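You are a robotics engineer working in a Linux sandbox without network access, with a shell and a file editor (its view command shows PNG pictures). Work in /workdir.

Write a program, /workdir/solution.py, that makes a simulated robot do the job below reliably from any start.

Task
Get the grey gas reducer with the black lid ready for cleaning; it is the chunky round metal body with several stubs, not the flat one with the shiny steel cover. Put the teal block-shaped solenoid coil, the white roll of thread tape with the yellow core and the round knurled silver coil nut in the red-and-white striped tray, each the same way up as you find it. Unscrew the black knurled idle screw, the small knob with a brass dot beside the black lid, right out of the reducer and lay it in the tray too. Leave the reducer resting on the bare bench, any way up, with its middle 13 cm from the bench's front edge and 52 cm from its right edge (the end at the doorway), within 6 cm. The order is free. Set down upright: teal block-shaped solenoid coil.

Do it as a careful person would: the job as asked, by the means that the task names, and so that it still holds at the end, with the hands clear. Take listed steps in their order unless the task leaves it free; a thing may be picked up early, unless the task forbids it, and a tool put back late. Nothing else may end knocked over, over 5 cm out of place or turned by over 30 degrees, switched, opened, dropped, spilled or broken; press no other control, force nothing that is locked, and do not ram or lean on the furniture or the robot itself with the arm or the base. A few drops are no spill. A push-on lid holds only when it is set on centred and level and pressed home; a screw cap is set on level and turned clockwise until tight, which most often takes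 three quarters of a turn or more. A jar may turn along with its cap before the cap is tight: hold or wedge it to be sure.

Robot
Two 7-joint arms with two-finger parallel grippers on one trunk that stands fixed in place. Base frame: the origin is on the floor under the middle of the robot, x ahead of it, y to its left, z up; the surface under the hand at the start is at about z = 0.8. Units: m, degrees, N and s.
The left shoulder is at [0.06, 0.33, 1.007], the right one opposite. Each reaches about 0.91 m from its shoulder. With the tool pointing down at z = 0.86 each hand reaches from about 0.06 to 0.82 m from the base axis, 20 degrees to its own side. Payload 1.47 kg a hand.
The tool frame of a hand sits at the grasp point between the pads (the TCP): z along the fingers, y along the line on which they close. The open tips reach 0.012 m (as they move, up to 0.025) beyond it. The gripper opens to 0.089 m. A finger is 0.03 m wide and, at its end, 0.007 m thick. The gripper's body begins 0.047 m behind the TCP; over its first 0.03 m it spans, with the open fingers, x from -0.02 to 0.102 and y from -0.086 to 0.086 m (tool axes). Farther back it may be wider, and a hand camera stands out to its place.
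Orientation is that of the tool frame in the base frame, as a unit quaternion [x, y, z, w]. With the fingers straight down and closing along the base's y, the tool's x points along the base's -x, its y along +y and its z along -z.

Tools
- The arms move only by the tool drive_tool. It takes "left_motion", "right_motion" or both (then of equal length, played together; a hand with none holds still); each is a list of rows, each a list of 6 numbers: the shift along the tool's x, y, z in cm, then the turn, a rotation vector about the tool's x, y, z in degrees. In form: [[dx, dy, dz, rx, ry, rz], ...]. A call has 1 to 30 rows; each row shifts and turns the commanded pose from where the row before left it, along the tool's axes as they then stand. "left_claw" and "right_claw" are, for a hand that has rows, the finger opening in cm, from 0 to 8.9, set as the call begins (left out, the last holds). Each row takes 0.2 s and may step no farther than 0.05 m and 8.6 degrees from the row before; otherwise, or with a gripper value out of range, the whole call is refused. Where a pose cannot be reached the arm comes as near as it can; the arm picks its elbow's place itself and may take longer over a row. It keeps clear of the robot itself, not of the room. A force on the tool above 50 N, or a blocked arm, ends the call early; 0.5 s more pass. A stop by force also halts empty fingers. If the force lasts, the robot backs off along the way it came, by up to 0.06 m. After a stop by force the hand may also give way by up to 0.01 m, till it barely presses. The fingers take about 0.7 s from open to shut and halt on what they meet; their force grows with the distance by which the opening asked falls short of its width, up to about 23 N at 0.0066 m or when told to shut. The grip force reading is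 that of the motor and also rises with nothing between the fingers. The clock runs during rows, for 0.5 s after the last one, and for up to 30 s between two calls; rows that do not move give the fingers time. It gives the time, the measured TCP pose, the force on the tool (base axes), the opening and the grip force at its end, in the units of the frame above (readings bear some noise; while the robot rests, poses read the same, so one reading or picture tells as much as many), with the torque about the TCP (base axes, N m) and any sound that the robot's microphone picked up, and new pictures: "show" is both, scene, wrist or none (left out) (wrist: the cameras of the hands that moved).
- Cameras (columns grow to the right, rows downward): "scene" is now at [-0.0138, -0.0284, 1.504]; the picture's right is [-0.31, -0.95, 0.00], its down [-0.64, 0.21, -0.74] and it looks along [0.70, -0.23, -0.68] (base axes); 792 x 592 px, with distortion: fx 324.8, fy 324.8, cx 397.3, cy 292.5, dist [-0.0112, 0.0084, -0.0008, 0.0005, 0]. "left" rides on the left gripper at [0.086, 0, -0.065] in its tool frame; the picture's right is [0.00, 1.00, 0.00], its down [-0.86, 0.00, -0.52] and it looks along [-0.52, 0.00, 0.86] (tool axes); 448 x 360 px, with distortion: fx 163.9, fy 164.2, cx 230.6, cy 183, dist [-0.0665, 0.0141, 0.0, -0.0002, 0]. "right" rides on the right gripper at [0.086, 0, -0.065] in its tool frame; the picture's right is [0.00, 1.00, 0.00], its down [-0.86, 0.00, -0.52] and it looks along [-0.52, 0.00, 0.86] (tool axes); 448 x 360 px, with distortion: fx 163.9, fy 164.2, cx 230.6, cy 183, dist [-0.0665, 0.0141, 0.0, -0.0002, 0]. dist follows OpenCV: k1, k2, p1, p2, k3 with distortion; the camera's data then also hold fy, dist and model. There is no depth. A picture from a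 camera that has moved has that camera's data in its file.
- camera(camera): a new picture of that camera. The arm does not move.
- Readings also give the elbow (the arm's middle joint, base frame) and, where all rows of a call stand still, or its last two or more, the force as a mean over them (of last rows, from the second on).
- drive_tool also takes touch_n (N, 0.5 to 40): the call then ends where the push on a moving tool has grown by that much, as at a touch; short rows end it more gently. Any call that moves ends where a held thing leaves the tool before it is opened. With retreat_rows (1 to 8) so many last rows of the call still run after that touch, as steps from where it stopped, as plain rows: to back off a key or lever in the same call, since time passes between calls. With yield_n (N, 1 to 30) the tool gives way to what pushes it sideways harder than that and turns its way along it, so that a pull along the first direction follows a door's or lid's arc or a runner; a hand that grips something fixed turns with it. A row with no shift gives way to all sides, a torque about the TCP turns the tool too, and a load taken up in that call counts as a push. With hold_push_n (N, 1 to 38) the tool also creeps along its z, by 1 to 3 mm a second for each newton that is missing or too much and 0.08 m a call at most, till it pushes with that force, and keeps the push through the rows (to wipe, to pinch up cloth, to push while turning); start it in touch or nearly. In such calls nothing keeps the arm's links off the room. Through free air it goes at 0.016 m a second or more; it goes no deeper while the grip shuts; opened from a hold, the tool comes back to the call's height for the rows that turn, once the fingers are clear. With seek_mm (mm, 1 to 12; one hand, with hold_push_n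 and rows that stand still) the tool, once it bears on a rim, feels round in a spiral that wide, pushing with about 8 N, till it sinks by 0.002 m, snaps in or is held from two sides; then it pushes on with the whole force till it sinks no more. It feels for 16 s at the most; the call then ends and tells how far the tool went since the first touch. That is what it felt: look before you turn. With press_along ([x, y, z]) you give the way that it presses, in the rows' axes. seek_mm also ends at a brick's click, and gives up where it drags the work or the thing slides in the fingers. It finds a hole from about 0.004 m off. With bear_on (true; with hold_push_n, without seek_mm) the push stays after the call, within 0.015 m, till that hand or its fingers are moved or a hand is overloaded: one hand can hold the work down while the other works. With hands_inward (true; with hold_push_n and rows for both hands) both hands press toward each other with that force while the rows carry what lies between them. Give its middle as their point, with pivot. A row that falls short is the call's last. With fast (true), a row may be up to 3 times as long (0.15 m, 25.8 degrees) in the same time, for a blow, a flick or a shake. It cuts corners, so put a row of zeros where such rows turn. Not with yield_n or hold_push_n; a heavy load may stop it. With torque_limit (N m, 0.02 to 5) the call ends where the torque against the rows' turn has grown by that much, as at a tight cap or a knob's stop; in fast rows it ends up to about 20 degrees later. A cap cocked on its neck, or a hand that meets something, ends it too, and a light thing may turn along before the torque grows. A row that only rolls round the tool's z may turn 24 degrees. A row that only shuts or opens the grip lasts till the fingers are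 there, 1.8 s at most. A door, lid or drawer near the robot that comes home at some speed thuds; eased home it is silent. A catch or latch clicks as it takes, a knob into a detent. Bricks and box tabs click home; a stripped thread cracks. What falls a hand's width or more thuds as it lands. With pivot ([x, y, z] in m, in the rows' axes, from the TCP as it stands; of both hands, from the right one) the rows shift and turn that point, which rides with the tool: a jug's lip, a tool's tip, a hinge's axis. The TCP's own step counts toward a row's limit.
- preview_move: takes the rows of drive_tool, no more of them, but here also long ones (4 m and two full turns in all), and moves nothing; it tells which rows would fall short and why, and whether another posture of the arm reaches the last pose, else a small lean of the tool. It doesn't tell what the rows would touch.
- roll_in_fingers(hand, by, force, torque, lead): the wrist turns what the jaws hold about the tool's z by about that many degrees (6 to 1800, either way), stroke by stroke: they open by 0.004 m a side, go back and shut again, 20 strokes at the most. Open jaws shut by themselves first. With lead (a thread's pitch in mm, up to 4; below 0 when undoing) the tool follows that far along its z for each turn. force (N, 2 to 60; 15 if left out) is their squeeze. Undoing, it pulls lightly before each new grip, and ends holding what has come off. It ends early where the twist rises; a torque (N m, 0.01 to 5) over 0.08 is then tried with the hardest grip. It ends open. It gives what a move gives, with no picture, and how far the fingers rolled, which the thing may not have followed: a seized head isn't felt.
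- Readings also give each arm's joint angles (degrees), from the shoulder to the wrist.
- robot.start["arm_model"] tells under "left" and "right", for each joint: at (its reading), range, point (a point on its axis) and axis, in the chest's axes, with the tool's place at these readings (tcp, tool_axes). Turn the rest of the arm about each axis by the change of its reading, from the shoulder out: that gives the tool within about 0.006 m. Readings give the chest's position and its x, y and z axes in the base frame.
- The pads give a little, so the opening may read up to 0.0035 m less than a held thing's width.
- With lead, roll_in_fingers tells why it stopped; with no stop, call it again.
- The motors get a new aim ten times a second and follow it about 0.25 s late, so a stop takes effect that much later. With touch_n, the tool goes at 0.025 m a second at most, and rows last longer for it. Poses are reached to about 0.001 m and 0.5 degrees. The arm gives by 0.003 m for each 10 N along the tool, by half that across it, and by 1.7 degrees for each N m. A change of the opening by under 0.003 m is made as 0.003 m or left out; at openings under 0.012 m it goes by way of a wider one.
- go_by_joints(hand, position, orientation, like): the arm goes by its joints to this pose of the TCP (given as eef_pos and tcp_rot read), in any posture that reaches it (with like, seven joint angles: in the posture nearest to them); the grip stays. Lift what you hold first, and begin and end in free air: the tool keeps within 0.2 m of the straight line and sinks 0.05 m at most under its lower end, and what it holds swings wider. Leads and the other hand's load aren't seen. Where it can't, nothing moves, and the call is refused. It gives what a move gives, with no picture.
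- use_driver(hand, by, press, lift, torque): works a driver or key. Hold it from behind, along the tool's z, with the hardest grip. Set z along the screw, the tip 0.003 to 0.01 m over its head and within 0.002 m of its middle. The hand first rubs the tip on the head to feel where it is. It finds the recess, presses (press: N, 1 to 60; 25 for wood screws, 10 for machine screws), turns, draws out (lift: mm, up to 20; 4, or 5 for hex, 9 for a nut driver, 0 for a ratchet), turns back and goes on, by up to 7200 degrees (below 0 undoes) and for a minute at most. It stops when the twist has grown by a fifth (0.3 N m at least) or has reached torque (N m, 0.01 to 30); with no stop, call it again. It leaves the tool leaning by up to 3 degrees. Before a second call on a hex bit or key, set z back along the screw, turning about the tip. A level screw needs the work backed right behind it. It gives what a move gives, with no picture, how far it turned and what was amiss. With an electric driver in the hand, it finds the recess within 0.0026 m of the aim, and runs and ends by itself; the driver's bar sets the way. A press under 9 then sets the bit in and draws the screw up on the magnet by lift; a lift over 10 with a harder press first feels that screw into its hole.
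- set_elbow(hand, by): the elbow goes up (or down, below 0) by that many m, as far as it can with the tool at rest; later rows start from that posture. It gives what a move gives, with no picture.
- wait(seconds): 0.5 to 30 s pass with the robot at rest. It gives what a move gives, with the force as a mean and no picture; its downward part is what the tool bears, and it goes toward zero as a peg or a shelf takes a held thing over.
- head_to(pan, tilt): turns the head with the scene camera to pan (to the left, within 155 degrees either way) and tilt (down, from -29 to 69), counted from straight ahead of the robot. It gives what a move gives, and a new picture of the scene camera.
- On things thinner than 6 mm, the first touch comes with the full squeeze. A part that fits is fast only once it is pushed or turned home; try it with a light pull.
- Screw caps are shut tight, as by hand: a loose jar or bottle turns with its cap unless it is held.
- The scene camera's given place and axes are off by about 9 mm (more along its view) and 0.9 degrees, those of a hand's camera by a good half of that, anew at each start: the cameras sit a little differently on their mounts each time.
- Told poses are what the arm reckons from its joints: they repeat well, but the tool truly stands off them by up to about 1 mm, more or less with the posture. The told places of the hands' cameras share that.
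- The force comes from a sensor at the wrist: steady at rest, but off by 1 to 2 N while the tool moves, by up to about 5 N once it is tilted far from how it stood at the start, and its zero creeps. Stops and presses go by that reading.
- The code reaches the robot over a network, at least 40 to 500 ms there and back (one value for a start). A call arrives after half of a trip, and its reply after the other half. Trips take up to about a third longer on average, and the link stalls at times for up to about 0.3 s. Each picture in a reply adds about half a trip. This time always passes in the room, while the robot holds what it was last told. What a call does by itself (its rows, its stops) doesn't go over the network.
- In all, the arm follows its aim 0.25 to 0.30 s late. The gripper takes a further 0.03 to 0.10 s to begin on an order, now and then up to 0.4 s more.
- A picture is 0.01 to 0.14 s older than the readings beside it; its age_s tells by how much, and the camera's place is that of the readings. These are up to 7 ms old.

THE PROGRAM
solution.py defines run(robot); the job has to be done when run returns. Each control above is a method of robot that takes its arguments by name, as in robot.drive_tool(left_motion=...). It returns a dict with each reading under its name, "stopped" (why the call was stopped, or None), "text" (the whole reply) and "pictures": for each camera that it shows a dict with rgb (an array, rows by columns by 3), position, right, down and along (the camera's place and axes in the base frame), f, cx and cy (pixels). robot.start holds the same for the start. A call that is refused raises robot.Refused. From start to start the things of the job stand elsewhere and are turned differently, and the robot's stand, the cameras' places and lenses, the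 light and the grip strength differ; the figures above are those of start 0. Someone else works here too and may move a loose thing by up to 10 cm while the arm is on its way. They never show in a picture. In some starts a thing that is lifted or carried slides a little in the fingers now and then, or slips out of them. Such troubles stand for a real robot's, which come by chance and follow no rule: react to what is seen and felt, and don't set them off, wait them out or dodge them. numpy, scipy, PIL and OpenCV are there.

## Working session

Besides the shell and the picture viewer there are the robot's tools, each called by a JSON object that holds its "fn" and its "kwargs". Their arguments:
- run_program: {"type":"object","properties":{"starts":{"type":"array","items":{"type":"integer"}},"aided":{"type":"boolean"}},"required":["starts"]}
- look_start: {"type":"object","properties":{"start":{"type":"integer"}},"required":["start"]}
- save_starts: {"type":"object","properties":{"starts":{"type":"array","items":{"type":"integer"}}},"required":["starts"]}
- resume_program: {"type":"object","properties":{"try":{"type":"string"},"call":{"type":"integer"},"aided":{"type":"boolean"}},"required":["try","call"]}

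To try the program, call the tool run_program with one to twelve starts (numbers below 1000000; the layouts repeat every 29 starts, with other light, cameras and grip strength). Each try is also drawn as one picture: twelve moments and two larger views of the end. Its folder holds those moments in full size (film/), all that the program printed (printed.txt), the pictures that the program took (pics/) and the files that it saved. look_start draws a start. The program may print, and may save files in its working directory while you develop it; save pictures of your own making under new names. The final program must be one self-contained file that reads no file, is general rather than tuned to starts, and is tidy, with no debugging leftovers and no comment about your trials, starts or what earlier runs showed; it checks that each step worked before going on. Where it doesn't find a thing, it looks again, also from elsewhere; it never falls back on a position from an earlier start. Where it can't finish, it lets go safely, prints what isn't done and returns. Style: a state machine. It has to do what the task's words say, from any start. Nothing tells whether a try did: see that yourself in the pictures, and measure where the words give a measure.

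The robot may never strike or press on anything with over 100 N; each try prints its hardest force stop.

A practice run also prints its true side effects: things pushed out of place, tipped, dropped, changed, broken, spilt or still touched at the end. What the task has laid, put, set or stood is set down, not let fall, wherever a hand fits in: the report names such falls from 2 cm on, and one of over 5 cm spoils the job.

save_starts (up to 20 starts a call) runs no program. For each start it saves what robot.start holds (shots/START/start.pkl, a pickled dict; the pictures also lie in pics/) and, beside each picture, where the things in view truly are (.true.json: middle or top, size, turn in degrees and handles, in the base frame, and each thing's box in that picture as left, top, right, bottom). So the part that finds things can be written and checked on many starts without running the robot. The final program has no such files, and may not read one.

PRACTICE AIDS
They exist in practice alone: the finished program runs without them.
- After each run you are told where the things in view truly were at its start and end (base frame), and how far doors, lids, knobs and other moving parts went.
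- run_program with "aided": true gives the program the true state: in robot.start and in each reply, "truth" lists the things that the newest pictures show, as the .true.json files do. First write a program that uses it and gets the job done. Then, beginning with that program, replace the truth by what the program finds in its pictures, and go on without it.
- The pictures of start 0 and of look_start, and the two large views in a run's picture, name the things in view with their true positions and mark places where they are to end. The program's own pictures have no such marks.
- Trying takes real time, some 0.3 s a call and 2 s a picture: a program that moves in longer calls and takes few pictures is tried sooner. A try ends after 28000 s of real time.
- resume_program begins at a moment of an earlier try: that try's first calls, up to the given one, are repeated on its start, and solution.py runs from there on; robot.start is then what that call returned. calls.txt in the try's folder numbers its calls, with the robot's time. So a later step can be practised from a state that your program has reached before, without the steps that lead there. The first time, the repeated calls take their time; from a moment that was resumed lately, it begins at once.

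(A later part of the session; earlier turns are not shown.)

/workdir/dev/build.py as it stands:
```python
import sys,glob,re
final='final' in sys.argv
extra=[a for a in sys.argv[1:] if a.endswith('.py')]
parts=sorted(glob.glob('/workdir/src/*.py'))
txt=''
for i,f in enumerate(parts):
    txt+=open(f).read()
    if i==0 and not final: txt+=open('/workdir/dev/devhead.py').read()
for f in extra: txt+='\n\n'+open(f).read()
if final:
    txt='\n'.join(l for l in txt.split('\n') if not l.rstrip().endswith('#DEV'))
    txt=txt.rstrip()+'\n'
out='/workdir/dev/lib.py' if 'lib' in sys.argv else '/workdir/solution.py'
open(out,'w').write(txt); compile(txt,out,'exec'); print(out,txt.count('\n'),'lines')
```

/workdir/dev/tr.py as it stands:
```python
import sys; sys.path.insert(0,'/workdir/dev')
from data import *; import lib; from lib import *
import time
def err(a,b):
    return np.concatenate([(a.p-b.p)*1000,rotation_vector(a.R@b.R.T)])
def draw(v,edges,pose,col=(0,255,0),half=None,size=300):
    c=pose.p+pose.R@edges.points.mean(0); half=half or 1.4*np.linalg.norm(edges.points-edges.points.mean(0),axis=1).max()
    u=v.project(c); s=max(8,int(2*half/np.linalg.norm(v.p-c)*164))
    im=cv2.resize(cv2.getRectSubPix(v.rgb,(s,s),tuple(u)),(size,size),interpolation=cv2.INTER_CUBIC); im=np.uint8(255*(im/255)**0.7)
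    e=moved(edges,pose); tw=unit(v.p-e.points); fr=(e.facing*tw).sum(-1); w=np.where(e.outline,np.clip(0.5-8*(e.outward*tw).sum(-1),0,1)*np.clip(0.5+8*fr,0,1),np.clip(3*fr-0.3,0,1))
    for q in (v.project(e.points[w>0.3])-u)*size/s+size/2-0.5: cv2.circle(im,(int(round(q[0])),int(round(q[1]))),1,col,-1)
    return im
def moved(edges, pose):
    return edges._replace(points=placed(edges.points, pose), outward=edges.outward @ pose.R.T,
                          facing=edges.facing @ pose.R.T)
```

```bash
cd /workdir && cat src/50_job.py
```

```text
# ---------------------------------------------------------------- the job

class State(Enum):
    SURVEY = auto()
    CHOOSE = auto()
    SEARCH = auto()
    APPROACH_PART = auto()
    PICK_PART = auto()
    APPROACH_SCREW = auto()
    UNSCREW = auto()
    GRIP_REDUCER = auto()
    CARRY = auto()
    SET_DOWN = auto()
    RECOVER = auto()
    INSPECT = auto()
    FINISH = auto()
    DONE = auto()


TASKS = {"tape": "the thread tape is not in the tray, the right way up",
         "coil": "the solenoid coil does not stand upright in the tray",
         "nut": "the coil nut is not in the tray, the right way up",
         "screw": "the idle screw does not lie in the tray",
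         "reducer": "the reducer does not rest at its place on the bare bench"}
MOST_TRIES, MOST_SETBACKS, MOST_STROKES = 8, 25, 90
# The right camera's round over the bench, mirrored for the left: what it looks at, from where, the hand's heading.
SURVEY = [((0.42, -0.15), (0.34, -0.16, 1.20), 170), ((0.58, -0.02), (0.42, -0.08, 1.12), 150),
          ((0.60, 0.00), (0.50, 0.08, 1.12), 100), ((0.55, -0.02), (0.58, 0.06, 1.13), 50),
          ((0.52, -0.05), (0.66, -0.04, 1.14), 0), ((0.56, -0.02), (0.62, -0.17, 1.12), -45),
          ((0.58, -0.02), (0.52, -0.21, 1.10), -85), ((0.62, 0.0), (0.60, -0.08, 1.15), 10)]
WORK_AREA = np.array([0.25, -0.45]), np.array([0.92, 0.42])


class Job:
    def __init__(self, robot):
        self.link = Link(robot)
        self.right, self.left = Arm(self.link, "right"), Arm(self.link, "left")
        self.arm = self.right
        self.corner = None  # of the bench
        self.known = {}  # where each thing was last known to be
        self.doubtful = set()  # the things that may no longer be there
        self.snags = []  # where the fingers met something unknown
        self.task = self.grasp = self.hold = self.release = None
        self.strokes, self.screw_is_out, self.inspected = 0, False, False
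        self.tries, self.postponed, self.searches, self.counts = Counter(), Counter(), Counter(), Counter()

    def run(self):
        state = State.SURVEY
        while state is not State.DONE:
            log(state.name, self.task or '')  #DEV
            try:
                state = getattr(self, state.name.lower())()
            except Setback as setback:
                log('SETBACK', setback)  #DEV
                self.counts["setbacks"] += 1
                over = state is State.FINISH or self.counts["setbacks"] > MOST_SETBACKS + 3
                state = State.DONE if over else State.RECOVER
        for task in self.pending():
            print(f"Not done: {TASKS[task]}.")

    # what is known

    @property
    def goal(self):
        return compose(self.corner, Pose(GOAL_FROM_CORNER, np.eye(3)))

    def sure(self):
        return {name: pose for name, pose in self.known.items() if name not in self.doubtful}

    def obstacles(self, *without):
        surroundings = [] if self.corner is None else [placed(SURROUNDINGS, self.corner)]
        return Obstacles({name: pose for name, pose in self.known.items() if name not in without},
                         surroundings + self.snags)

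    def is_done(self, name):
        sure = self.sure()
        if name not in sure or "tray" not in sure or self.corner is None:
            return False
        pose = sure[name]
        if name == "reducer":
            return np.linalg.norm((pose.p - self.goal.p)[:2]) < 0.045 and foot_of(name, pose) < BENCH_Z + 0.008
        return is_upright(pose) and in_tray(pose, sure["tray"]) and foot_of(name, pose) < BENCH_Z + 0.011

    def pending(self):
        return [task for task in TASKS if not self.is_done(task)]

    def note(self, name, pose):
        """Records a sighting, or that the thing was not seen; returns whether it was."""
        if pose is None:
            self.doubtful.add(name)
            return False
        if name == "tray" and name in self.known and gap(pose, self.known[name])[0] > 0.006:
            for part in [part for part in PARTS if part in self.known and in_tray(self.known[part], self.known[name])]:
                self.known[part] = compose(pose, relative(self.known[part], self.known[name]))
        self.known[name] = pose
        self.doubtful.discard(name)
        self.searches[name] = 0
        return True

    def see(self, name, *views):
        return self.note(name, track(name, self.known[name], views, self.sure()))

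    # looking

    def use(self, arm):
        if arm is not self.arm:
            self.arm.park(self.obstacles())
            self.arm = arm
        return arm

    def travel(self, goal, opening=None):
        self.arm.travel(goal, self.obstacles(), opening, self.hold.load if self.hold else None)

    def look(self):
        return self.arm.look(self.hold.load if self.hold else None)

    def overview(self):
        """Pictures of the whole work area, each time from slightly other places; the first calibrate the camera."""
        arm, views = self.arm, []
        mirror = np.array([1, -arm.side, 1])
        offset = 0.03 * level(100 * self.counts["overviews", arm]) if self.counts["overviews", arm] else 0.0
        self.counts["overviews", arm] += 1
        if arm.pose.p[2] < 1.05:
            self.travel(arm.ready, WIDE_OPEN)
        for target, eye, heading in SURVEY:
            pose = looking_at(mirror * (*target, MAT_Z), mirror * eye + offset, -arm.side * heading)
            if arm.posture(pose) is not None:
                arm.jump(pose)
                views.append(self.look())
        if arm.camera_error is None:
            arm.camera_error = mounting_error(views)
            for view in views:
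                view.correct(arm.camera_error)
        return views

    def look_round(self, point, attempt=0):
        """Pictures of a place on the bench from several sides."""
        bearing = azimuth_of(point - self.arm.shoulder)
        sides = bearing - self.arm.side * (np.array([-120, -40, 40, 120]) + (0, 25, -15)[attempt % 3])
        return self.look_from(np.append(point[:2], MAT_Z + 0.01), [(side, 0.13, 0.16, side) for side in sides])

    def look_at_reducer(self, attempt=0):
        """Pictures of the reducer from the side of its stubs."""
        reducer = self.known["reducer"]
        yaw, wider = azimuth_of(reducer.R[:, 0]), 1 + 0.15 * attempt
        return self.look_from(reducer.p, [(yaw + side, wider * reach, wider * height, yaw + heading)
                                          for side, reach, height, heading
                                          in ((10, 0.17, 0.20, -25), (85, 0.12, 0.24, -5), (55, 0.17, 0.17, -5))])

    def look_from(self, point, viewpoints):
        """Pictures from those viewpoints (side, distance, height, heading) that the hand can get to, or near to."""
        arm, views, obstacles = self.arm, [], self.obstacles()
        shape = np.vstack([hand_shape(WIDE_OPEN)] + ([as_spheres(self.hold.load)] if self.hold else []))
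        for side, distance, height, heading in viewpoints:
            inward = unit((arm.shoulder - point) * [1, 1, 0])
            eyes = (point + distance * level(side) + (height + higher) * Z + nearer * inward
                    for nearer, higher in itertools.product((0.0, 0.05, 0.1, 0.16), (0.0, 0.04, 0.09)))
            poses = (looking_at(point, eye, heading) for eye in eyes)
            pose = next((pose for pose in poses if obstacles.clearance(shape, [pose]) > 0.03
                         and arm.posture(pose) is not None), None)
            try:
                if pose is not None:
                    self.travel(pose, WIDE_OPEN)
                    views.append(self.look())
            except NoWay:
                log('   no way to viewpoint', side)  #DEV
                continue
        if len(views) < 2:
            raise Setback("too few viewpoints could be reached")
        return views

    # the states

    def survey(self):
        """Finds the bench's corner and all things that are not surely known."""
        self.counts["surveys"] += 1
        if self.counts["surveys"] == 1:
            self.left.jump(self.left.rest)
        self.use(self.right)
        views = self.overview()
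        for name in LOOKS:
            if name not in self.sure() and (name != "screw" or self.screw_is_out):
                self.note(name, search(name, views, *WORK_AREA, self.sure()))
        if self.corner is None and "tray" in self.known:
            self.corner = find_corner(views, np.array([0.2, -0.8]), self.known["tray"].p[:2])
        return State.CHOOSE

    def choose(self):
        """Picks the next task, and first has whatever it needs looked for."""
        if self.counts["setbacks"] > MOST_SETBACKS:
            return State.FINISH
        if self.corner is None:
            return State.SURVEY if self.counts["surveys"] < 4 else State.FINISH
        if any(self.searches[name] < 2 + self.postponed[name] for name in self.doubtful):
            return State.SEARCH
        if self.hold:
            return State.CARRY
        if "tray" in self.doubtful:
            self.postponed["tray"] += 1
            return State.CHOOSE if self.postponed["tray"] < 4 else State.FINISH
        open_tasks = [task for task in self.pending() if self.tries[task] < MOST_TRIES]
        if "screw" in open_tasks and "reducer" in open_tasks and not self.screw_is_out:
            open_tasks.remove("reducer")  # at its new place the knob is hard to reach
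        if not open_tasks:
            return State.FINISH if self.inspected else State.INSPECT
        self.task = min(open_tasks, key=lambda task: self.postponed[task] + self.tries[task] // 4)
        self.tries[self.task] += 1
        self.inspected = False
        in_reducer = self.task == "screw" and not self.screw_is_out
        if ("reducer" if in_reducer else self.task) in self.doubtful:
            return self.postpone()
        if in_reducer:
            return State.APPROACH_SCREW
        return State.GRIP_REDUCER if self.task == "reducer" else State.APPROACH_PART

    def postpone(self):
        log('   POSTPONE', self.task)  #DEV
        self.postponed[self.task] += 1
        self.snags = []
        return State.CHOOSE

    def search(self):
        """Looks for a doubtful thing round its last place, and every third time over the whole bench."""
        name = min((name for name in LOOKS if name in self.doubtful), key=lambda name: self.searches[name]
                   - self.postponed[name])
        attempt = self.searches[name]
        self.searches[name] += 1
        if name not in self.known or attempt % 3 == 2:
            views, area = self.overview(), WORK_AREA
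        else:
            point = self.known[name].p
            if name == "reducer":
                self.use(self.arm if self.hold else self.right)
                views = self.look_at_reducer(1 + attempt % 3)
            else:
                views = self.look_round(point, attempt)
            area = point[:2] - 0.2, point[:2] + 0.2
        self.note(name, search(name, views, *area, self.sure()))
        return State.CHOOSE

    def targets(self, name, obstacles, on_bench):
        if on_bench:
            return bench_places(name, self.goal, obstacles)
        return tray_places(name, self.known["tray"], obstacles)

    def approach_part(self):
        name, pose = self.task, self.known[self.task]
        obstacles = self.obstacles(name)
        for on_bench in (False,) if is_upright(pose) else (False, True):
            self.grasp = plan_grasp(name, pose, (self.right, self.left), self.targets(name, obstacles, on_bench),
                                    obstacles)
            if self.grasp:
                break
        else:
            return self.postpone()
        arm, tool, _, opening = self.grasp
        log('   plan', arm.name, tool.p.round(3), 'heading', round(heading_of(tool.R)), 'lean', round(180 - tilt_of(tool.R)), 'w %.3f open %.3f' % self.grasp[2:], 'bench' * on_bench)  #DEV
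        if self.use(arm).camera_error is None:
            self.overview()
        self.travel(backed(tool, HOVER), opening)
        return State.PICK_PART if self.follow_part() else State.CHOOSE

    def follow_part(self):
        """Moves the grasp along with a fresh sighting of the part; returns whether it is still good."""
        before = self.known[self.task]
        if not self.see(self.task, self.look()):
            return False
        after, tool = self.known[self.task], self.grasp.pose
        turn = 0 if self.task in ROUND_PARTS else rotation_vector(after.R @ before.R.T)[2]
        self.grasp = self.grasp._replace(pose=Pose(after.p + rz(turn) @ (tool.p - before.p), rz(turn) @ tool.R))
        return np.linalg.norm(after.p - before.p) < 0.01 and abs(turn) < 15

    def pick_part(self):
        arm, name, part = self.arm, self.task, PARTS[self.task]
        arm.go(backed(self.grasp.pose, min(part.height, GRIP_BAND) + 0.012), step=0.02)
        if not self.follow_part():
            arm.go(backed(self.grasp.pose, HOVER), step=0.02)
            return State.CHOOSE
        _, tool, width, opening = self.grasp
        arm.go(backed(tool, min(part.height, GRIP_BAND) + 0.006), step=0.02)
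        self.doubtful.add(name)
        if arm.feel(tool):
            log('   early', (gap(arm.pose, tool)[0] * 1000).round(1), arm.force)  #DEV
            if gap(arm.pose, tool)[0] > 0.35 * part.height:
                tips = np.outer((-1, 1), (opening / 2 + 0.004) * Y) + fingertip(opening) * Z
                self.snags.append(placed(tips, arm.pose))
                raise Setback(f"the fingers met something on their way down to the {name}")
            arm.go(backed(arm.pose, 0.002))
        found = arm.grip(width - 0.010)
        log('   width', found, arm.force)  #DEV
        if abs(found - width) > 0.005:
            raise Setback(f"the fingers did not close on the {name}")
        return self.take(hold_of(name, self.known[name], arm.pose, found))

    def take(self, hold):
        self.hold, self.snags = hold, []
        self.known.pop(hold.name, None)
        self.doubtful.discard(hold.name)
        return State.CARRY

    def let_go(self):
        """Opens the fingers and takes them away from the thing, which is to be looked at before it counts."""
        arm, hold = self.arm, self.hold
        self.hold = None
        self.known[hold.name] = compose(arm.pose, inverted(hold.tool))
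        self.doubtful.add(hold.name)
        if hold.name == "reducer":
            arm.grip(WIDE_OPEN)
            arm.go(backed(arm.pose, 0.10), step=0.015)
        else:
            arm.grip(hold.width + RELEASE_PLAY)
            arm.go(shifted(arm.pose, HOVER * Z), step=0.015)

    def approach_screw(self):
        arm = self.use(self.right)
        views = self.look_at_reducer()
        if not self.see("reducer", *views):
            return State.CHOOSE
        grip = knob_grip(self.known["reducer"])
        self.travel(backed(grip, 0.06), PARTS["screw"].width + KNOB_PLAY)
        arm.go(backed(grip, 0.03))
        raised = min(self.strokes * STROKE_LEAD, THREAD_LENGTH)
        knob = compose(self.known["reducer"], Pose(KNOB_TOP + (raised - KNOB_HALF) * Z, np.eye(3)))
        if self.tries["screw"] % 2 and not shows(KNOB, knob, self.look(), 0.003):  # every other try goes by touch
            self.doubtful.add("reducer")
            raise Setback("the knob is not where it should be")
        if arm.feel(grip) and gap(arm.pose, grip)[0] > 0.003:
            self.doubtful.add("reducer")
            raise Setback("the fingers met something on their way to the screw")
        return State.UNSCREW

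    def unscrew(self):
        """Turns the knob a sixth of a turn at a time; near the end of its thread, tries whether it comes away."""
        arm, width, rest = self.arm, PARTS["screw"].width, None
        grip = arm.pose  #DEV
        for stroke in range(MOST_STROKES):
            stopped = arm.rows([STILL] * 2 + [[0, 0, 0, 0, 0, -20]] * 3, width - 0.009)
            if stroke % 8 == 0: log('   stroke', stroke, arm.opening, ((arm.pose.p - grip.p) @ grip.R * 1000).round(1), gap(arm.pose, grip)[1].round(1), versus('reducer', self.known['reducer']), TRUTH.get('screw', {}).get('centre'))  #DEV
            if stopped or abs(arm.opening - width) > 0.004:
                if stroke == 0 and self.strokes > 0 and arm.opening < width:
                    self.screw_is_out = True
                    self.note("screw", standing("screw", np.eye(3), at_height(arm.pose, MAT_Z).p))
                    self.doubtful.add("screw")
                raise Setback("the fingers did not close on the knob")
            self.strokes += 1
            if rest is not None and self.strokes * STROKE_LEAD > THREAD_LENGTH - 0.0007 and self.comes_away(rest):
                self.screw_is_out = True
                self.take(drawn_screw(arm.opening))
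                arm.go(backed(arm.pose, 0.025), step=0.005)
                return State.CARRY
            arm.grip(width + KNOB_PLAY)
            rest = arm.force
            if arm.rows([[0, 0, 0, 0, 0, 20]] * 3):
                raise Setback("the fingers caught on the reducer")
        raise Setback("the screw does not come out")

    def comes_away(self, rest):
        """Pulls a little further each time; if something holds against it, eases the hand back."""
        arm, pulled = self.arm, 0.0
        for pull in (0.15, 0.15, 0.2, 0.4):
            arm.rows([[0, 0, -pull, 0, 0, 0]] + [STILL] * 4)
            pulled += pull
            log('   pull', self.strokes, pulled, ((arm.force - rest) @ arm.pose.R).round(1), arm.opening, TRUTH.get('reducer', {}).get('tilt'))  #DEV
            if (arm.force - rest) @ arm.pose.R[:, 2] > 1.5:
                arm.rows([[0, 0, pulled, 0, 0, 0]])
                return False
        return arm.opening > PARTS["screw"].width - 0.004

    def grip_reducer(self):
        arm = self.use(self.right)
        views = self.look_at_reducer()
        if not self.see("reducer", *views):
            return State.CHOOSE
        self.travel(backed(drum_grip(self.known["reducer"]), 0.10), WIDE_OPEN)
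        views.append(self.look())
        if not (self.see("reducer", views[-1]) and self.see("reducer", *views)):
            return State.CHOOSE
        grip = drum_grip(self.known["reducer"])
        arm.go(backed(grip, 0.075), step=0.02)
        self.doubtful.add("reducer")
        arm.feel(grip, 4.0)
        log('   short', (gap(arm.pose, grip)[0] * 1000).round(1), gap(arm.pose, grip)[1].round(1), arm.force, arm.joints)  #DEV
        if gap(arm.pose, grip)[0] > 0.005:
            raise Setback("the fingers did not get round the reducer")
        width = arm.grip(0.05)
        log('   width', width, arm.force)  #DEV
        if abs(width - DRUM_WIDTH) > 0.007:
            raise Setback("the fingers did not close on the reducer")
        return self.take(hold_of("reducer", self.known["reducer"], arm.pose, width))

    def carry(self):
        """Takes the held thing low over the bench to above its place."""
        arm, hold, obstacles = self.arm, self.hold, self.obstacles()
        for on_bench in (True,) if hold.name == "reducer" or "tray" in self.doubtful else (False, True):
            plan = plan_carry(arm, arm.pose, arm.joints, hold, self.targets(hold.name, obstacles, on_bench), obstacles)
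            if plan:
                break
        else:
            raise NoWay(f"no way was found to carry the {hold.name}")
        self.release, way = plan
        log('   carry', 'bench' * on_bench, 'foot %.3f' % placed(hold.load, way[-1])[:, 2].min(), 'heading', round(heading_of(self.release.R)), 'slot', (relative(compose(self.release, inverted(hold.tool)), self.known['tray']).p * 1000).round())  #DEV
        dev_carry(self, way)  #DEV
        arm.arrive(way)
        if arm.opening < hold.width - 0.006:
            raise Setback(f"the {hold.name} has slipped out")
        if on_bench or self.counts["tray missed"] > 5 or shows(TRAY, self.known["tray"], self.look(), 0.004):
            return State.SET_DOWN
        self.counts["tray missed"] += 1
        self.doubtful.add("tray")
        return State.CHOOSE

    def set_down(self):
        """Lowers the held thing until it touches, lets go and looks whether it rests there."""
        arm, name, above = self.arm, self.hold.name, self.arm.pose
        target = compose(self.release, inverted(self.hold.tool))
        touched = arm.feel(shifted(self.release, -0.007 * Z), {"reducer": 9.0, "screw": 1.5}.get(name, 2.5))
        log('   down', touched, ((arm.pose.p - self.release.p) * 1000).round(1), arm.force, arm.opening)  #DEV
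        early = touched and arm.pose.p[2] > self.release.p[2] + 0.014
        if early and name != "reducer" and not self.counts["blocked", name]:
            self.counts["blocked", name] += 1
            arm.go(above, step=0.01)
            self.doubtful |= {"tray"} | {part for part in PARTS if self.is_done(part)}
            return State.CHOOSE
        self.let_go()
        self.known[name] = target
        self.see(name, self.look())
        return State.CHOOSE

    def recover(self):
        """Gets the hand into free air after a setback. What it still holds is set down where it is."""
        arm, hold = self.arm, self.hold
        log('   recover', arm.pose.p, arm.opening, arm.force, self.link.reading['stopped'])  #DEV
        if hold:
            if arm.opening > hold.width - 0.006 and not self.link.has_dropped:
                arm.feel(shifted(arm.pose, (BENCH_Z - 0.005 - placed(hold.load, arm.pose)[:, 2].min()) * Z),
                         9.0 if hold.name == "reducer" else 2.5)
            self.let_go()
        elif arm.pose.p[2] < 1.0:
            arm.grip(arm.opening + 0.012)
            arm.play(between(arm.pose, backed(arm.pose, 0.09), 0.02, 7.0))
        return State.CHOOSE

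    def inspect(self):
        """Looks afresh at all that has been done."""
        self.inspected = True
        self.counts["inspections"] += 1
        if self.counts["inspections"] < 4:
            self.use(self.right)
            if self.is_done("reducer"):
                self.see("reducer", *self.look_at_reducer())
            views = self.look_round(self.known["tray"].p)
            for name in ["tray"] + [part for part in PARTS if self.is_done(part)]:
                self.see(name, *views)
        return State.CHOOSE

    def finish(self):
        if self.hold:
            self.recover()
        self.arm.park(self.obstacles())
        return State.DONE


def run(robot):
    robot = Spy(robot)  #DEV
    Job(robot).run()
```

```bash
cd /workdir && python3 dev/build.py && python3 dev/build.py lib && ls dev && cat dev/devhead.py && cat dev/t26.py && cat dev/t24.py && cat dev/logs.py
```

```text
/workdir/solution.py 1598 lines
/workdir/dev/lib.py 1598 lines
aid.py
base.py
build.py
c9.pkl
cam.py
data.py
devhead.py
e1.py
e2.py
e20.py
e3.py
e4.py
e5.py
e6.py
e7.py
e8.py
kin.py
lib.py
logs.py
looks0.py
m.png
m2.png
model.py
mont.py
sub.py
t1.py
t10.py
t11.py
t12.py
t13.py
t14.out
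t14.py
t15.py
t16.out
t16.py
t17.py
t18.out
t18.py
t19.py
t2.py
t20.py
t21.py
t22.py
t23.py
t24.py
t25.py
t26.py
t3.py
t4.py
t5.py
t6.py
t7.py
t8.py
t9.py
tab.py
tab2.py
tr.py
z.png

import pickle as _pickle
import sys as _sys
TRUTH = {}
NOW = [0.0]
LAST = [None]
LOGFILE = [None]
NAMES = {'teal solenoid coil': 'coil', 'thread tape spool': 'tape', 'knurled coil nut': 'nut', 'striped card tray': 'tray',
         'black-lidded gas reducer': 'reducer', 'black knurled idle screw': 'screw'}
np.set_printoptions(suppress=True, linewidth=200)


def log(*a):
    if LOGFILE[0]:
        with open(LOGFILE[0], 'a') as f:
            print('%6.1f' % NOW[0], *a, file=f)
    else:
        print(*a)


def dev_reply(r):
    NOW[0] = r.get('time_s', NOW[0])
    if 'time_s' in r:
        LAST[0] = r
    if r.get('sound'):
        log('SOUND', r['sound'])
    for t in r.get('truth', []) or []:
        if 'centre' in t and 'yaw' in t and 'bolt' not in t['name']:
            n = NAMES.get(t['name'], t['name'])
            old = TRUTH.get(n)
            if old is not None and not (n in ('screw', 'reducer') and np.linalg.norm(np.subtract(old['centre'], t['centre'])) < 0.006) and (np.linalg.norm(np.subtract(old['centre'], t['centre'])) > 0.004 or abs(wrap(old['yaw'] - t['yaw'])) > 5 or abs(old['tilt'] - t['tilt']) > 4):
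                log('   ~', n, old['centre'], old['yaw'], old['tilt'], '->', t['centre'], t['yaw'], t['tilt'])
            TRUTH[n] = t


class Spy:
    def __init__(self, robot, quiet=False):
        self._r = robot
        self.n = 0
        LOGFILE[0] = None if quiet else 'log.txt'
        dev_reply(robot.start)

    def __getattr__(self, k):
        return getattr(self._r, k)

    def camera(self, **k):
        r = self._r.camera(**k)
        self.n += 1
        dev_reply(r)
        f, chain, job = _sys._getframe(1), [], None
        while f is not None and f.f_code.co_name != 'run':
            chain.append(f.f_code.co_name)
            f = f.f_back
        job = f.f_locals.get('self') if f is not None else None
        h = k['camera']
        rec = dict(cam=h, chain=chain, task=getattr(job, 'task', None), time=NOW[0], truth=dict(TRUTH),
                   seen=[NAMES.get(t['name'], t['name']) for t in r.get('truth', []) or []],
                   pic={a: b for a, b in r['pictures'][h].items()}, reading={a: b for a, b in LAST[0].items() if a.startswith(h)})
        rec['pic']['rgb'] = None
        rec['png'] = cv2.imencode('.png', np.ascontiguousarray(r['pictures'][h]['rgb']))[1].tobytes()
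        with open('views.pkl', 'ab') as out:
            _pickle.dump(rec, out)
        return r



def tpose(name, t):
    c = np.array(t['centre'], float)
    if name == 'tray':
        return Pose(np.append(c[:2], 0.8), rz(wrap(t['yaw'] - 90, 180) + 90))
    if name == 'reducer':
        return Pose(c, rz(t['yaw']) @ turn_about((1, 0, 0), -t['tilt']))
    if name == 'coil' and t['tilt'] < 10:
        yaw = t['yaw'] - 90
        c[2] = np.mean(t['foot_top_z'])
        return Pose(c - 0.0055 * level(yaw), rz(yaw))
    if name in ('tape', 'nut'):
        c[2] = np.mean(t['foot_top_z'])
    return Pose(c, np.eye(3))


def versus(name, pose):
    t = TRUTH.get(name)
    if t is None:
        return 'at %s yaw %.0f tilt %.0f' % (pose.p.round(3), azimuth_of(pose.R[:, 0]), tilt_of(pose.R))
    T = tpose(name, t)
    p = placed(0.009 * X, pose) if name == 'screw' else pose.p
    e = (p - T.p) * 1000
    return '%serr %s yaw %.1f tilt %.0f/%d' % ('BAD ' if np.linalg.norm(e) > 4.5 else '', e.round(1), 0 if name in ('tape', 'nut', 'screw') else wrap(azimuth_of(pose.R[:, 0]) - azimuth_of(T.R[:, 0])), tilt_of(pose.R), t['tilt'])


def dev_seen(name, best, notes, n):
    rival = max([q for q in notes if q[0] and (best is None or np.linalg.norm(q[3].p - best.p) > 0.012)], key=lambda q: q[1], default=None)
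    rival = 'rival %.2f/%.0f at %s' % (rival[1], rival[2], rival[3].p.round(3)) if rival else ''
    if best is None:
        log('   missed', name, n, 'views', rival, 'truth', TRUTH.get(name, {}).get('centre'))
    else:
        q = next(q for q in notes if q[3] is best)
        log('   saw', name, n, 'views %.2f/%.0f' % (q[1], q[2]), versus(name, best), rival)


def dev_carry(job, way):
    pass
from t24 import *
import sys
from multiprocessing import Pool
lib.log=lambda *a:None
def scenario(k):
    rng=np.random.default_rng(k); j=fake([0,1,2,3,5,6,9][k%7]); name=sys.argv[1]; tray=j.known['tray']
    order=['tape','coil','nut','screw']
    for o in order[:order.index(name)]:
        j.known[o]=standing(o,tray.R@rz(90 if o=='screw' else 180),placed(np.array([*PARTS[o].slot,0.002]),tray))
    kind=sys.argv[2]
    att={'flat':np.eye(3),'side':[turn_about(X,90),turn_about(X,-90),turn_about(Y,-90),turn_about(Y,69)][k%4]}[kind]
    R=rz(rng.uniform(0,360))@att; pts=SURFACES[name]@R.T
    gap_=rng.uniform(0,0.02); where=sys.argv[3]
    if where=='out': p=tray.p+[0.053+gap_-pts[:,0].min(),rng.uniform(-0.08,0.09),0]
    elif where=='in': p=tray.p+[0.047-gap_/2-pts[:,0].max(),rng.uniform(-0.065,-0.04) if name=='coil' else rng.uniform(-0.05,0.05),0.002]
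    else: p=j.known[name if name!='screw' else 'coil' if 0 else 'reducer'].p*[1,1,0]+[0,0,0.805]+(rng.uniform(0.03,0.1) if name!='screw' else 0.13)*level(rng.uniform(0,360))
    pose=standing(name,R,p); ob=j.obstacles(name)
    if Obstacles({a:b for a,b in j.known.items() if a not in(name,'tray')}).clearance(as_spheres(SURFACES[name],1),[pose])<0.002: return None
    t=time.time()
    for on_bench in (False,) if is_upright(pose) else (False,True):
        g=plan_grasp(name,pose,(j.right,j.left),j.targets(name,ob,on_bench),ob)
        if g: return k,'ok',on_bench,g.arm.name,round(g.opening-g.width,3),round(g.width,3),round(180-tilt_of(g.pose.R)),round(time.time()-t,1)
    return k,'FAIL',len(part_grasps(name,pose,(j.right,j.left),ob)),(pose.p-tray.p).round(3),round(azimuth_of(R[:,0])),round(time.time()-t,1)
if __name__=='__main__':
    with Pool(2) as P: res=[r for r in P.map(scenario,range(40)) if r]
    ok=[r for r in res if r[1]=='ok']
    print(sys.argv[1:],len(ok),'/',len(res),'bench',sum(r[2] for r in ok),'left',sum(r[3]=='left' for r in ok),'tight',sum(r[4]<0.01 for r in ok),'widths',dict(Counter(float(r[5]) for r in ok)),'t',max(r[-1] for r in res))
    for r in [r for r in res if r[1]!='ok'][:4]: print('  ',r)
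from tr import *
import json,types
def fake(n):
    st=pickle.load(open(f'../shots/{n}/start.pkl','rb'))
    tr={}
    for c in ('scene','left','right'):
        for t in json.load(open(f'../shots/{n}/pics/000_{c}.true.json'))['things']:
            if t['name'] in NAMES and 'centre' in t and 'yaw' in t: tr[NAMES[t['name']]]=t
    j=Job(types.SimpleNamespace(start=st))
    tray=tpose('tray',tr['tray']); d=tray.p-[0.41,-0.07,0.8]
    j.corner=Pose(np.array([0.28,-0.35,0.8])+d,np.eye(3))
    j.known={'tray':tray,'reducer':Pose(np.array([0.733,0.0825,0.857])+d,rz(168)@REDUCER_STANCE.R),'coil':Pose(np.array([0.595,-0.002,0.8245])+d-0.0055*level(145),rz(145)),
      'nut':Pose(np.array([0.655,-0.06,0.8115])+d,np.eye(3)),'tape':tpose('tape',tr['tape']) if 'tape' in tr else Pose(np.array([0.575,0.105,0.813])+d,np.eye(3))}
    return j
if __name__=='__main__':
  seen=set()
  for n in range(29):
    j=fake(n); key=tuple(j.known['tray'].p.round(2))
    if key in seen: continue
    seen.add(key); a=j.right; r=j.known['reducer']
    g=standing('reducer',rz(183)@REDUCER_STANCE.R,j.goal.p)
    lay=[compose(standing('screw',rz(y),j.known['tray'].p+0.05*Y),drawn_screw(0.018).tool) for y in (0,90,180,270)]
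    print(n,key[:2],*[(nm,None if (q:=a.posture(p)) is None else (int(q[4]),int(q[5]))) for nm,p in (('knob',knob_grip(r)),('drum',drum_grip(r)),('goal',drum_grip(g)),('gknob',knob_grip(g)),*zip('0123',lay))])
import sys,glob,re
run=sys.argv[1]; pat=re.compile(sys.argv[2] if len(sys.argv)>2 else 'SETBACK|SOUND')
for f in sorted(glob.glob(f'runs/{run}*/log.txt'),key=lambda f:(f.split('_')[0],int(re.search(r'start(\d+)',f)[1]))):
    print('==',f.split('/')[1])
    for l in open(f):
        if pat.search(l): print(l.rstrip()[:int(sys.argv[3]) if len(sys.argv)>3 else 150])
```

{"fn": "run_program", "kwargs": {"starts": [8,10,15,18], "aided": true}}

```text
start 8: the program ran to its end; ended at 707 s after 371 calls; force stops 0; side effects: none; picture: runs/022_start8/film.png
truly, at the start (base frame, m): teal solenoid coil middle [0.595, -0.052, 0.825], turned -125.0 degrees; striped card tray top [0.41, -0.12, 0.802], turned -90.0 degrees; thread tape spool middle [0.57, 0.055, 0.813], turned -15.0 degrees; knurled coil nut middle [0.655, -0.11, 0.811], turned -90.0 degrees; black-lidded gas reducer middle [0.733, 0.032, 0.857], turned 168.0 degrees; bench front strip top [0.41, 0.23, 0.8], turned -90.0 degrees; striped card tray middle [0.41, -0.12, 0.81], turned -90.0 degrees; black knurled idle screw middle [0.657, 0.019, 0.912], turned 168.0 degrees; hex key middle [0.575, -0.181, 0.807], turned -88.0 degrees; green screwdriver middle [0.612, -0.266, 0.817], turned -107.0 degrees
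truly, at the end (base frame, m): teal solenoid coil middle [0.412, -0.17, 0.824], turned 180.0 degrees; striped card tray top [0.41, -0.12, 0.802], turned -90.0 degrees; thread tape spool middle [0.41, -0.122, 0.812], turned -3.0 degrees; knurled coil nut middle [0.398, -0.065, 0.81], turned 149.0 degrees; black-lidded gas reducer middle [0.411, 0.122, 0.852], turned -178.0 degrees; bench front strip top [0.41, 0.23, 0.8], turned -90.0 degrees; cotton waste wad middle [0.622, 0.708, 0.82]
truly, parts that move: pliers jaw turns from 0 (shut) to 32 (open) degrees: 0 at the start, 0 to 0 on the way, 0 at the end

start 10: the program ran to its end; ended at 674 s after 332 calls; force stops 0; side effects: none; picture: runs/022_start10/film.png
truly, at the start (base frame, m): teal solenoid coil middle [0.645, -0.002, 0.825], turned -125.0 degrees; striped card tray top [0.46, -0.07, 0.802], turned -90.0 degrees; thread tape spool middle [0.623, 0.074, 0.813], turned -2.0 degrees; knurled coil nut middle [0.705, -0.06, 0.811], turned -90.0 degrees; black-lidded gas reducer middle [0.783, 0.082, 0.857], turned 168.0 degrees; bench front strip top [0.46, 0.28, 0.8], turned -90.0 degrees; striped card tray middle [0.46, -0.07, 0.81], turned -90.0 degrees; black knurled idle screw middle [0.707, 0.069, 0.912], turned 168.0 degrees; hex key middle [0.625, -0.131, 0.807], turned -88.0 degrees; green screwdriver middle [0.662, -0.216, 0.817], turned -107.0 degrees
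truly, at the end (base frame, m): teal solenoid coil middle [0.462, -0.115, 0.824], turned 180.0 degrees; striped card tray top [0.46, -0.07, 0.802], turned -90.0 degrees; thread tape spool middle [0.46, -0.073, 0.812], turned 18.0 degrees; knurled coil nut middle [0.449, -0.009, 0.81], turned -12.0 degrees; black-lidded gas reducer middle [0.462, 0.171, 0.852], turned -177.0 degrees; bench front strip top [0.46, 0.28, 0.8], turned -90.0 degrees; cotton waste wad middle [0.672, 0.758, 0.82]
truly, parts that move: pliers jaw turns from 0 (shut) to 32 (open) degrees: 0 at the start, 0 to 0 on the way, 0 at the end

start 15: the program ran to its end; ended at 620 s after 331 calls; force stops 0; side effects: none; picture: runs/022_start15/film.png
truly, at the start (base frame, m): teal solenoid coil middle [0.645, -0.052, 0.825], turned -125.0 degrees; striped card tray top [0.46, -0.12, 0.802], turned -90.0 degrees; thread tape spool middle [0.63, 0.095, 0.813], turned -179.0 degrees; knurled coil nut middle [0.705, -0.11, 0.811], turned -90.0 degrees; black-lidded gas reducer middle [0.783, 0.032, 0.857], turned 168.0 degrees; bench front strip top [0.46, 0.23, 0.8], turned -90.0 degrees; striped card tray middle [0.46, -0.12, 0.81], turned -90.0 degrees; hex key middle [0.625, -0.181, 0.807], turned -88.0 degrees; black knurled idle screw middle [0.707, 0.019, 0.912], turned 168.0 degrees; green screwdriver middle [0.662, -0.266, 0.817], turned -107.0 degrees
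truly, at the end (base frame, m): teal solenoid coil middle [0.458, -0.167, 0.824], turned -90.0 degrees; striped card tray top [0.46, -0.12, 0.802], turned -90.0 degrees; thread tape spool middle [0.46, -0.117, 0.812], turned 165.0 degrees; knurled coil nut middle [0.448, -0.066, 0.81], turned 180.0 degrees; black-lidded gas reducer middle [0.459, 0.125, 0.852], turned -177.0 degrees; bench front strip top [0.46, 0.23, 0.8], turned -90.0 degrees; cotton waste wad middle [0.672, 0.708, 0.82]
truly, parts that move: pliers jaw turns from 0 (shut) to 32 (open) degrees: 0 at the start, 0 to 0 on the way, 0 at the end

start 18: the program ran to its end; ended at 776 s after 416 calls; force stops 0; side effects: none; picture: runs/022_start18/film.png
truly, at the start (base frame, m): teal solenoid coil middle [0.545, -0.052, 0.825], turned -125.0 degrees; striped card tray top [0.36, -0.12, 0.802], turned -90.0 degrees; thread tape spool middle [0.529, 0.044, 0.813], turned -4.0 degrees; knurled coil nut middle [0.605, -0.11, 0.811], turned -90.0 degrees; black-lidded gas reducer middle [0.683, 0.032, 0.857], turned 168.0 degrees; bench front strip top [0.36, 0.23, 0.8], turned -90.0 degrees; black knurled idle screw middle [0.607, 0.019, 0.912], turned 168.0 degrees; striped card tray middle [0.36, -0.12, 0.81], turned -90.0 degrees; hex key middle [0.525, -0.181, 0.807], turned -88.0 degrees; green screwdriver middle [0.562, -0.266, 0.817], turned -107.0 degrees
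truly, at the end (base frame, m): teal solenoid coil middle [0.364, -0.166, 0.824], turned -180.0 degrees; striped card tray top [0.36, -0.12, 0.802], turned -90.0 degrees; thread tape spool middle [0.364, -0.119, 0.812], turned 12.0 degrees; knurled coil nut middle [0.349, -0.058, 0.81], turned 30.0 degrees; black-lidded gas reducer middle [0.463, 0.118, 0.854], turned -177.0 degrees; bench front strip top [0.36, 0.23, 0.8], turned -90.0 degrees; cotton waste wad middle [0.572, 0.708, 0.82]; floral cloth middle [0.668, 0.378, 0.804], its own corners [[0.484, 0.584, 0.801], [0.499, 0.17, 0.801], [0.843, 0.17, 0.801], [0.827, 0.594, 0.801]], 84% lying open; probe rod middle [0.734, 0.725, 0.806], slid to -0.0 (shut -0.085, open 0.0)
truly, parts that move: probe rod slides from -85 (shut) to 0 (open) mm: -0 at the start, -0 to -0 on the way, -0 at the end; pliers jaw turns from 0 (shut) to 32 (open) degrees: 0 at the start, 0 to 0 on the way, 0 at the end
Not done: the reducer does not rest at its place on the bare bench.
```

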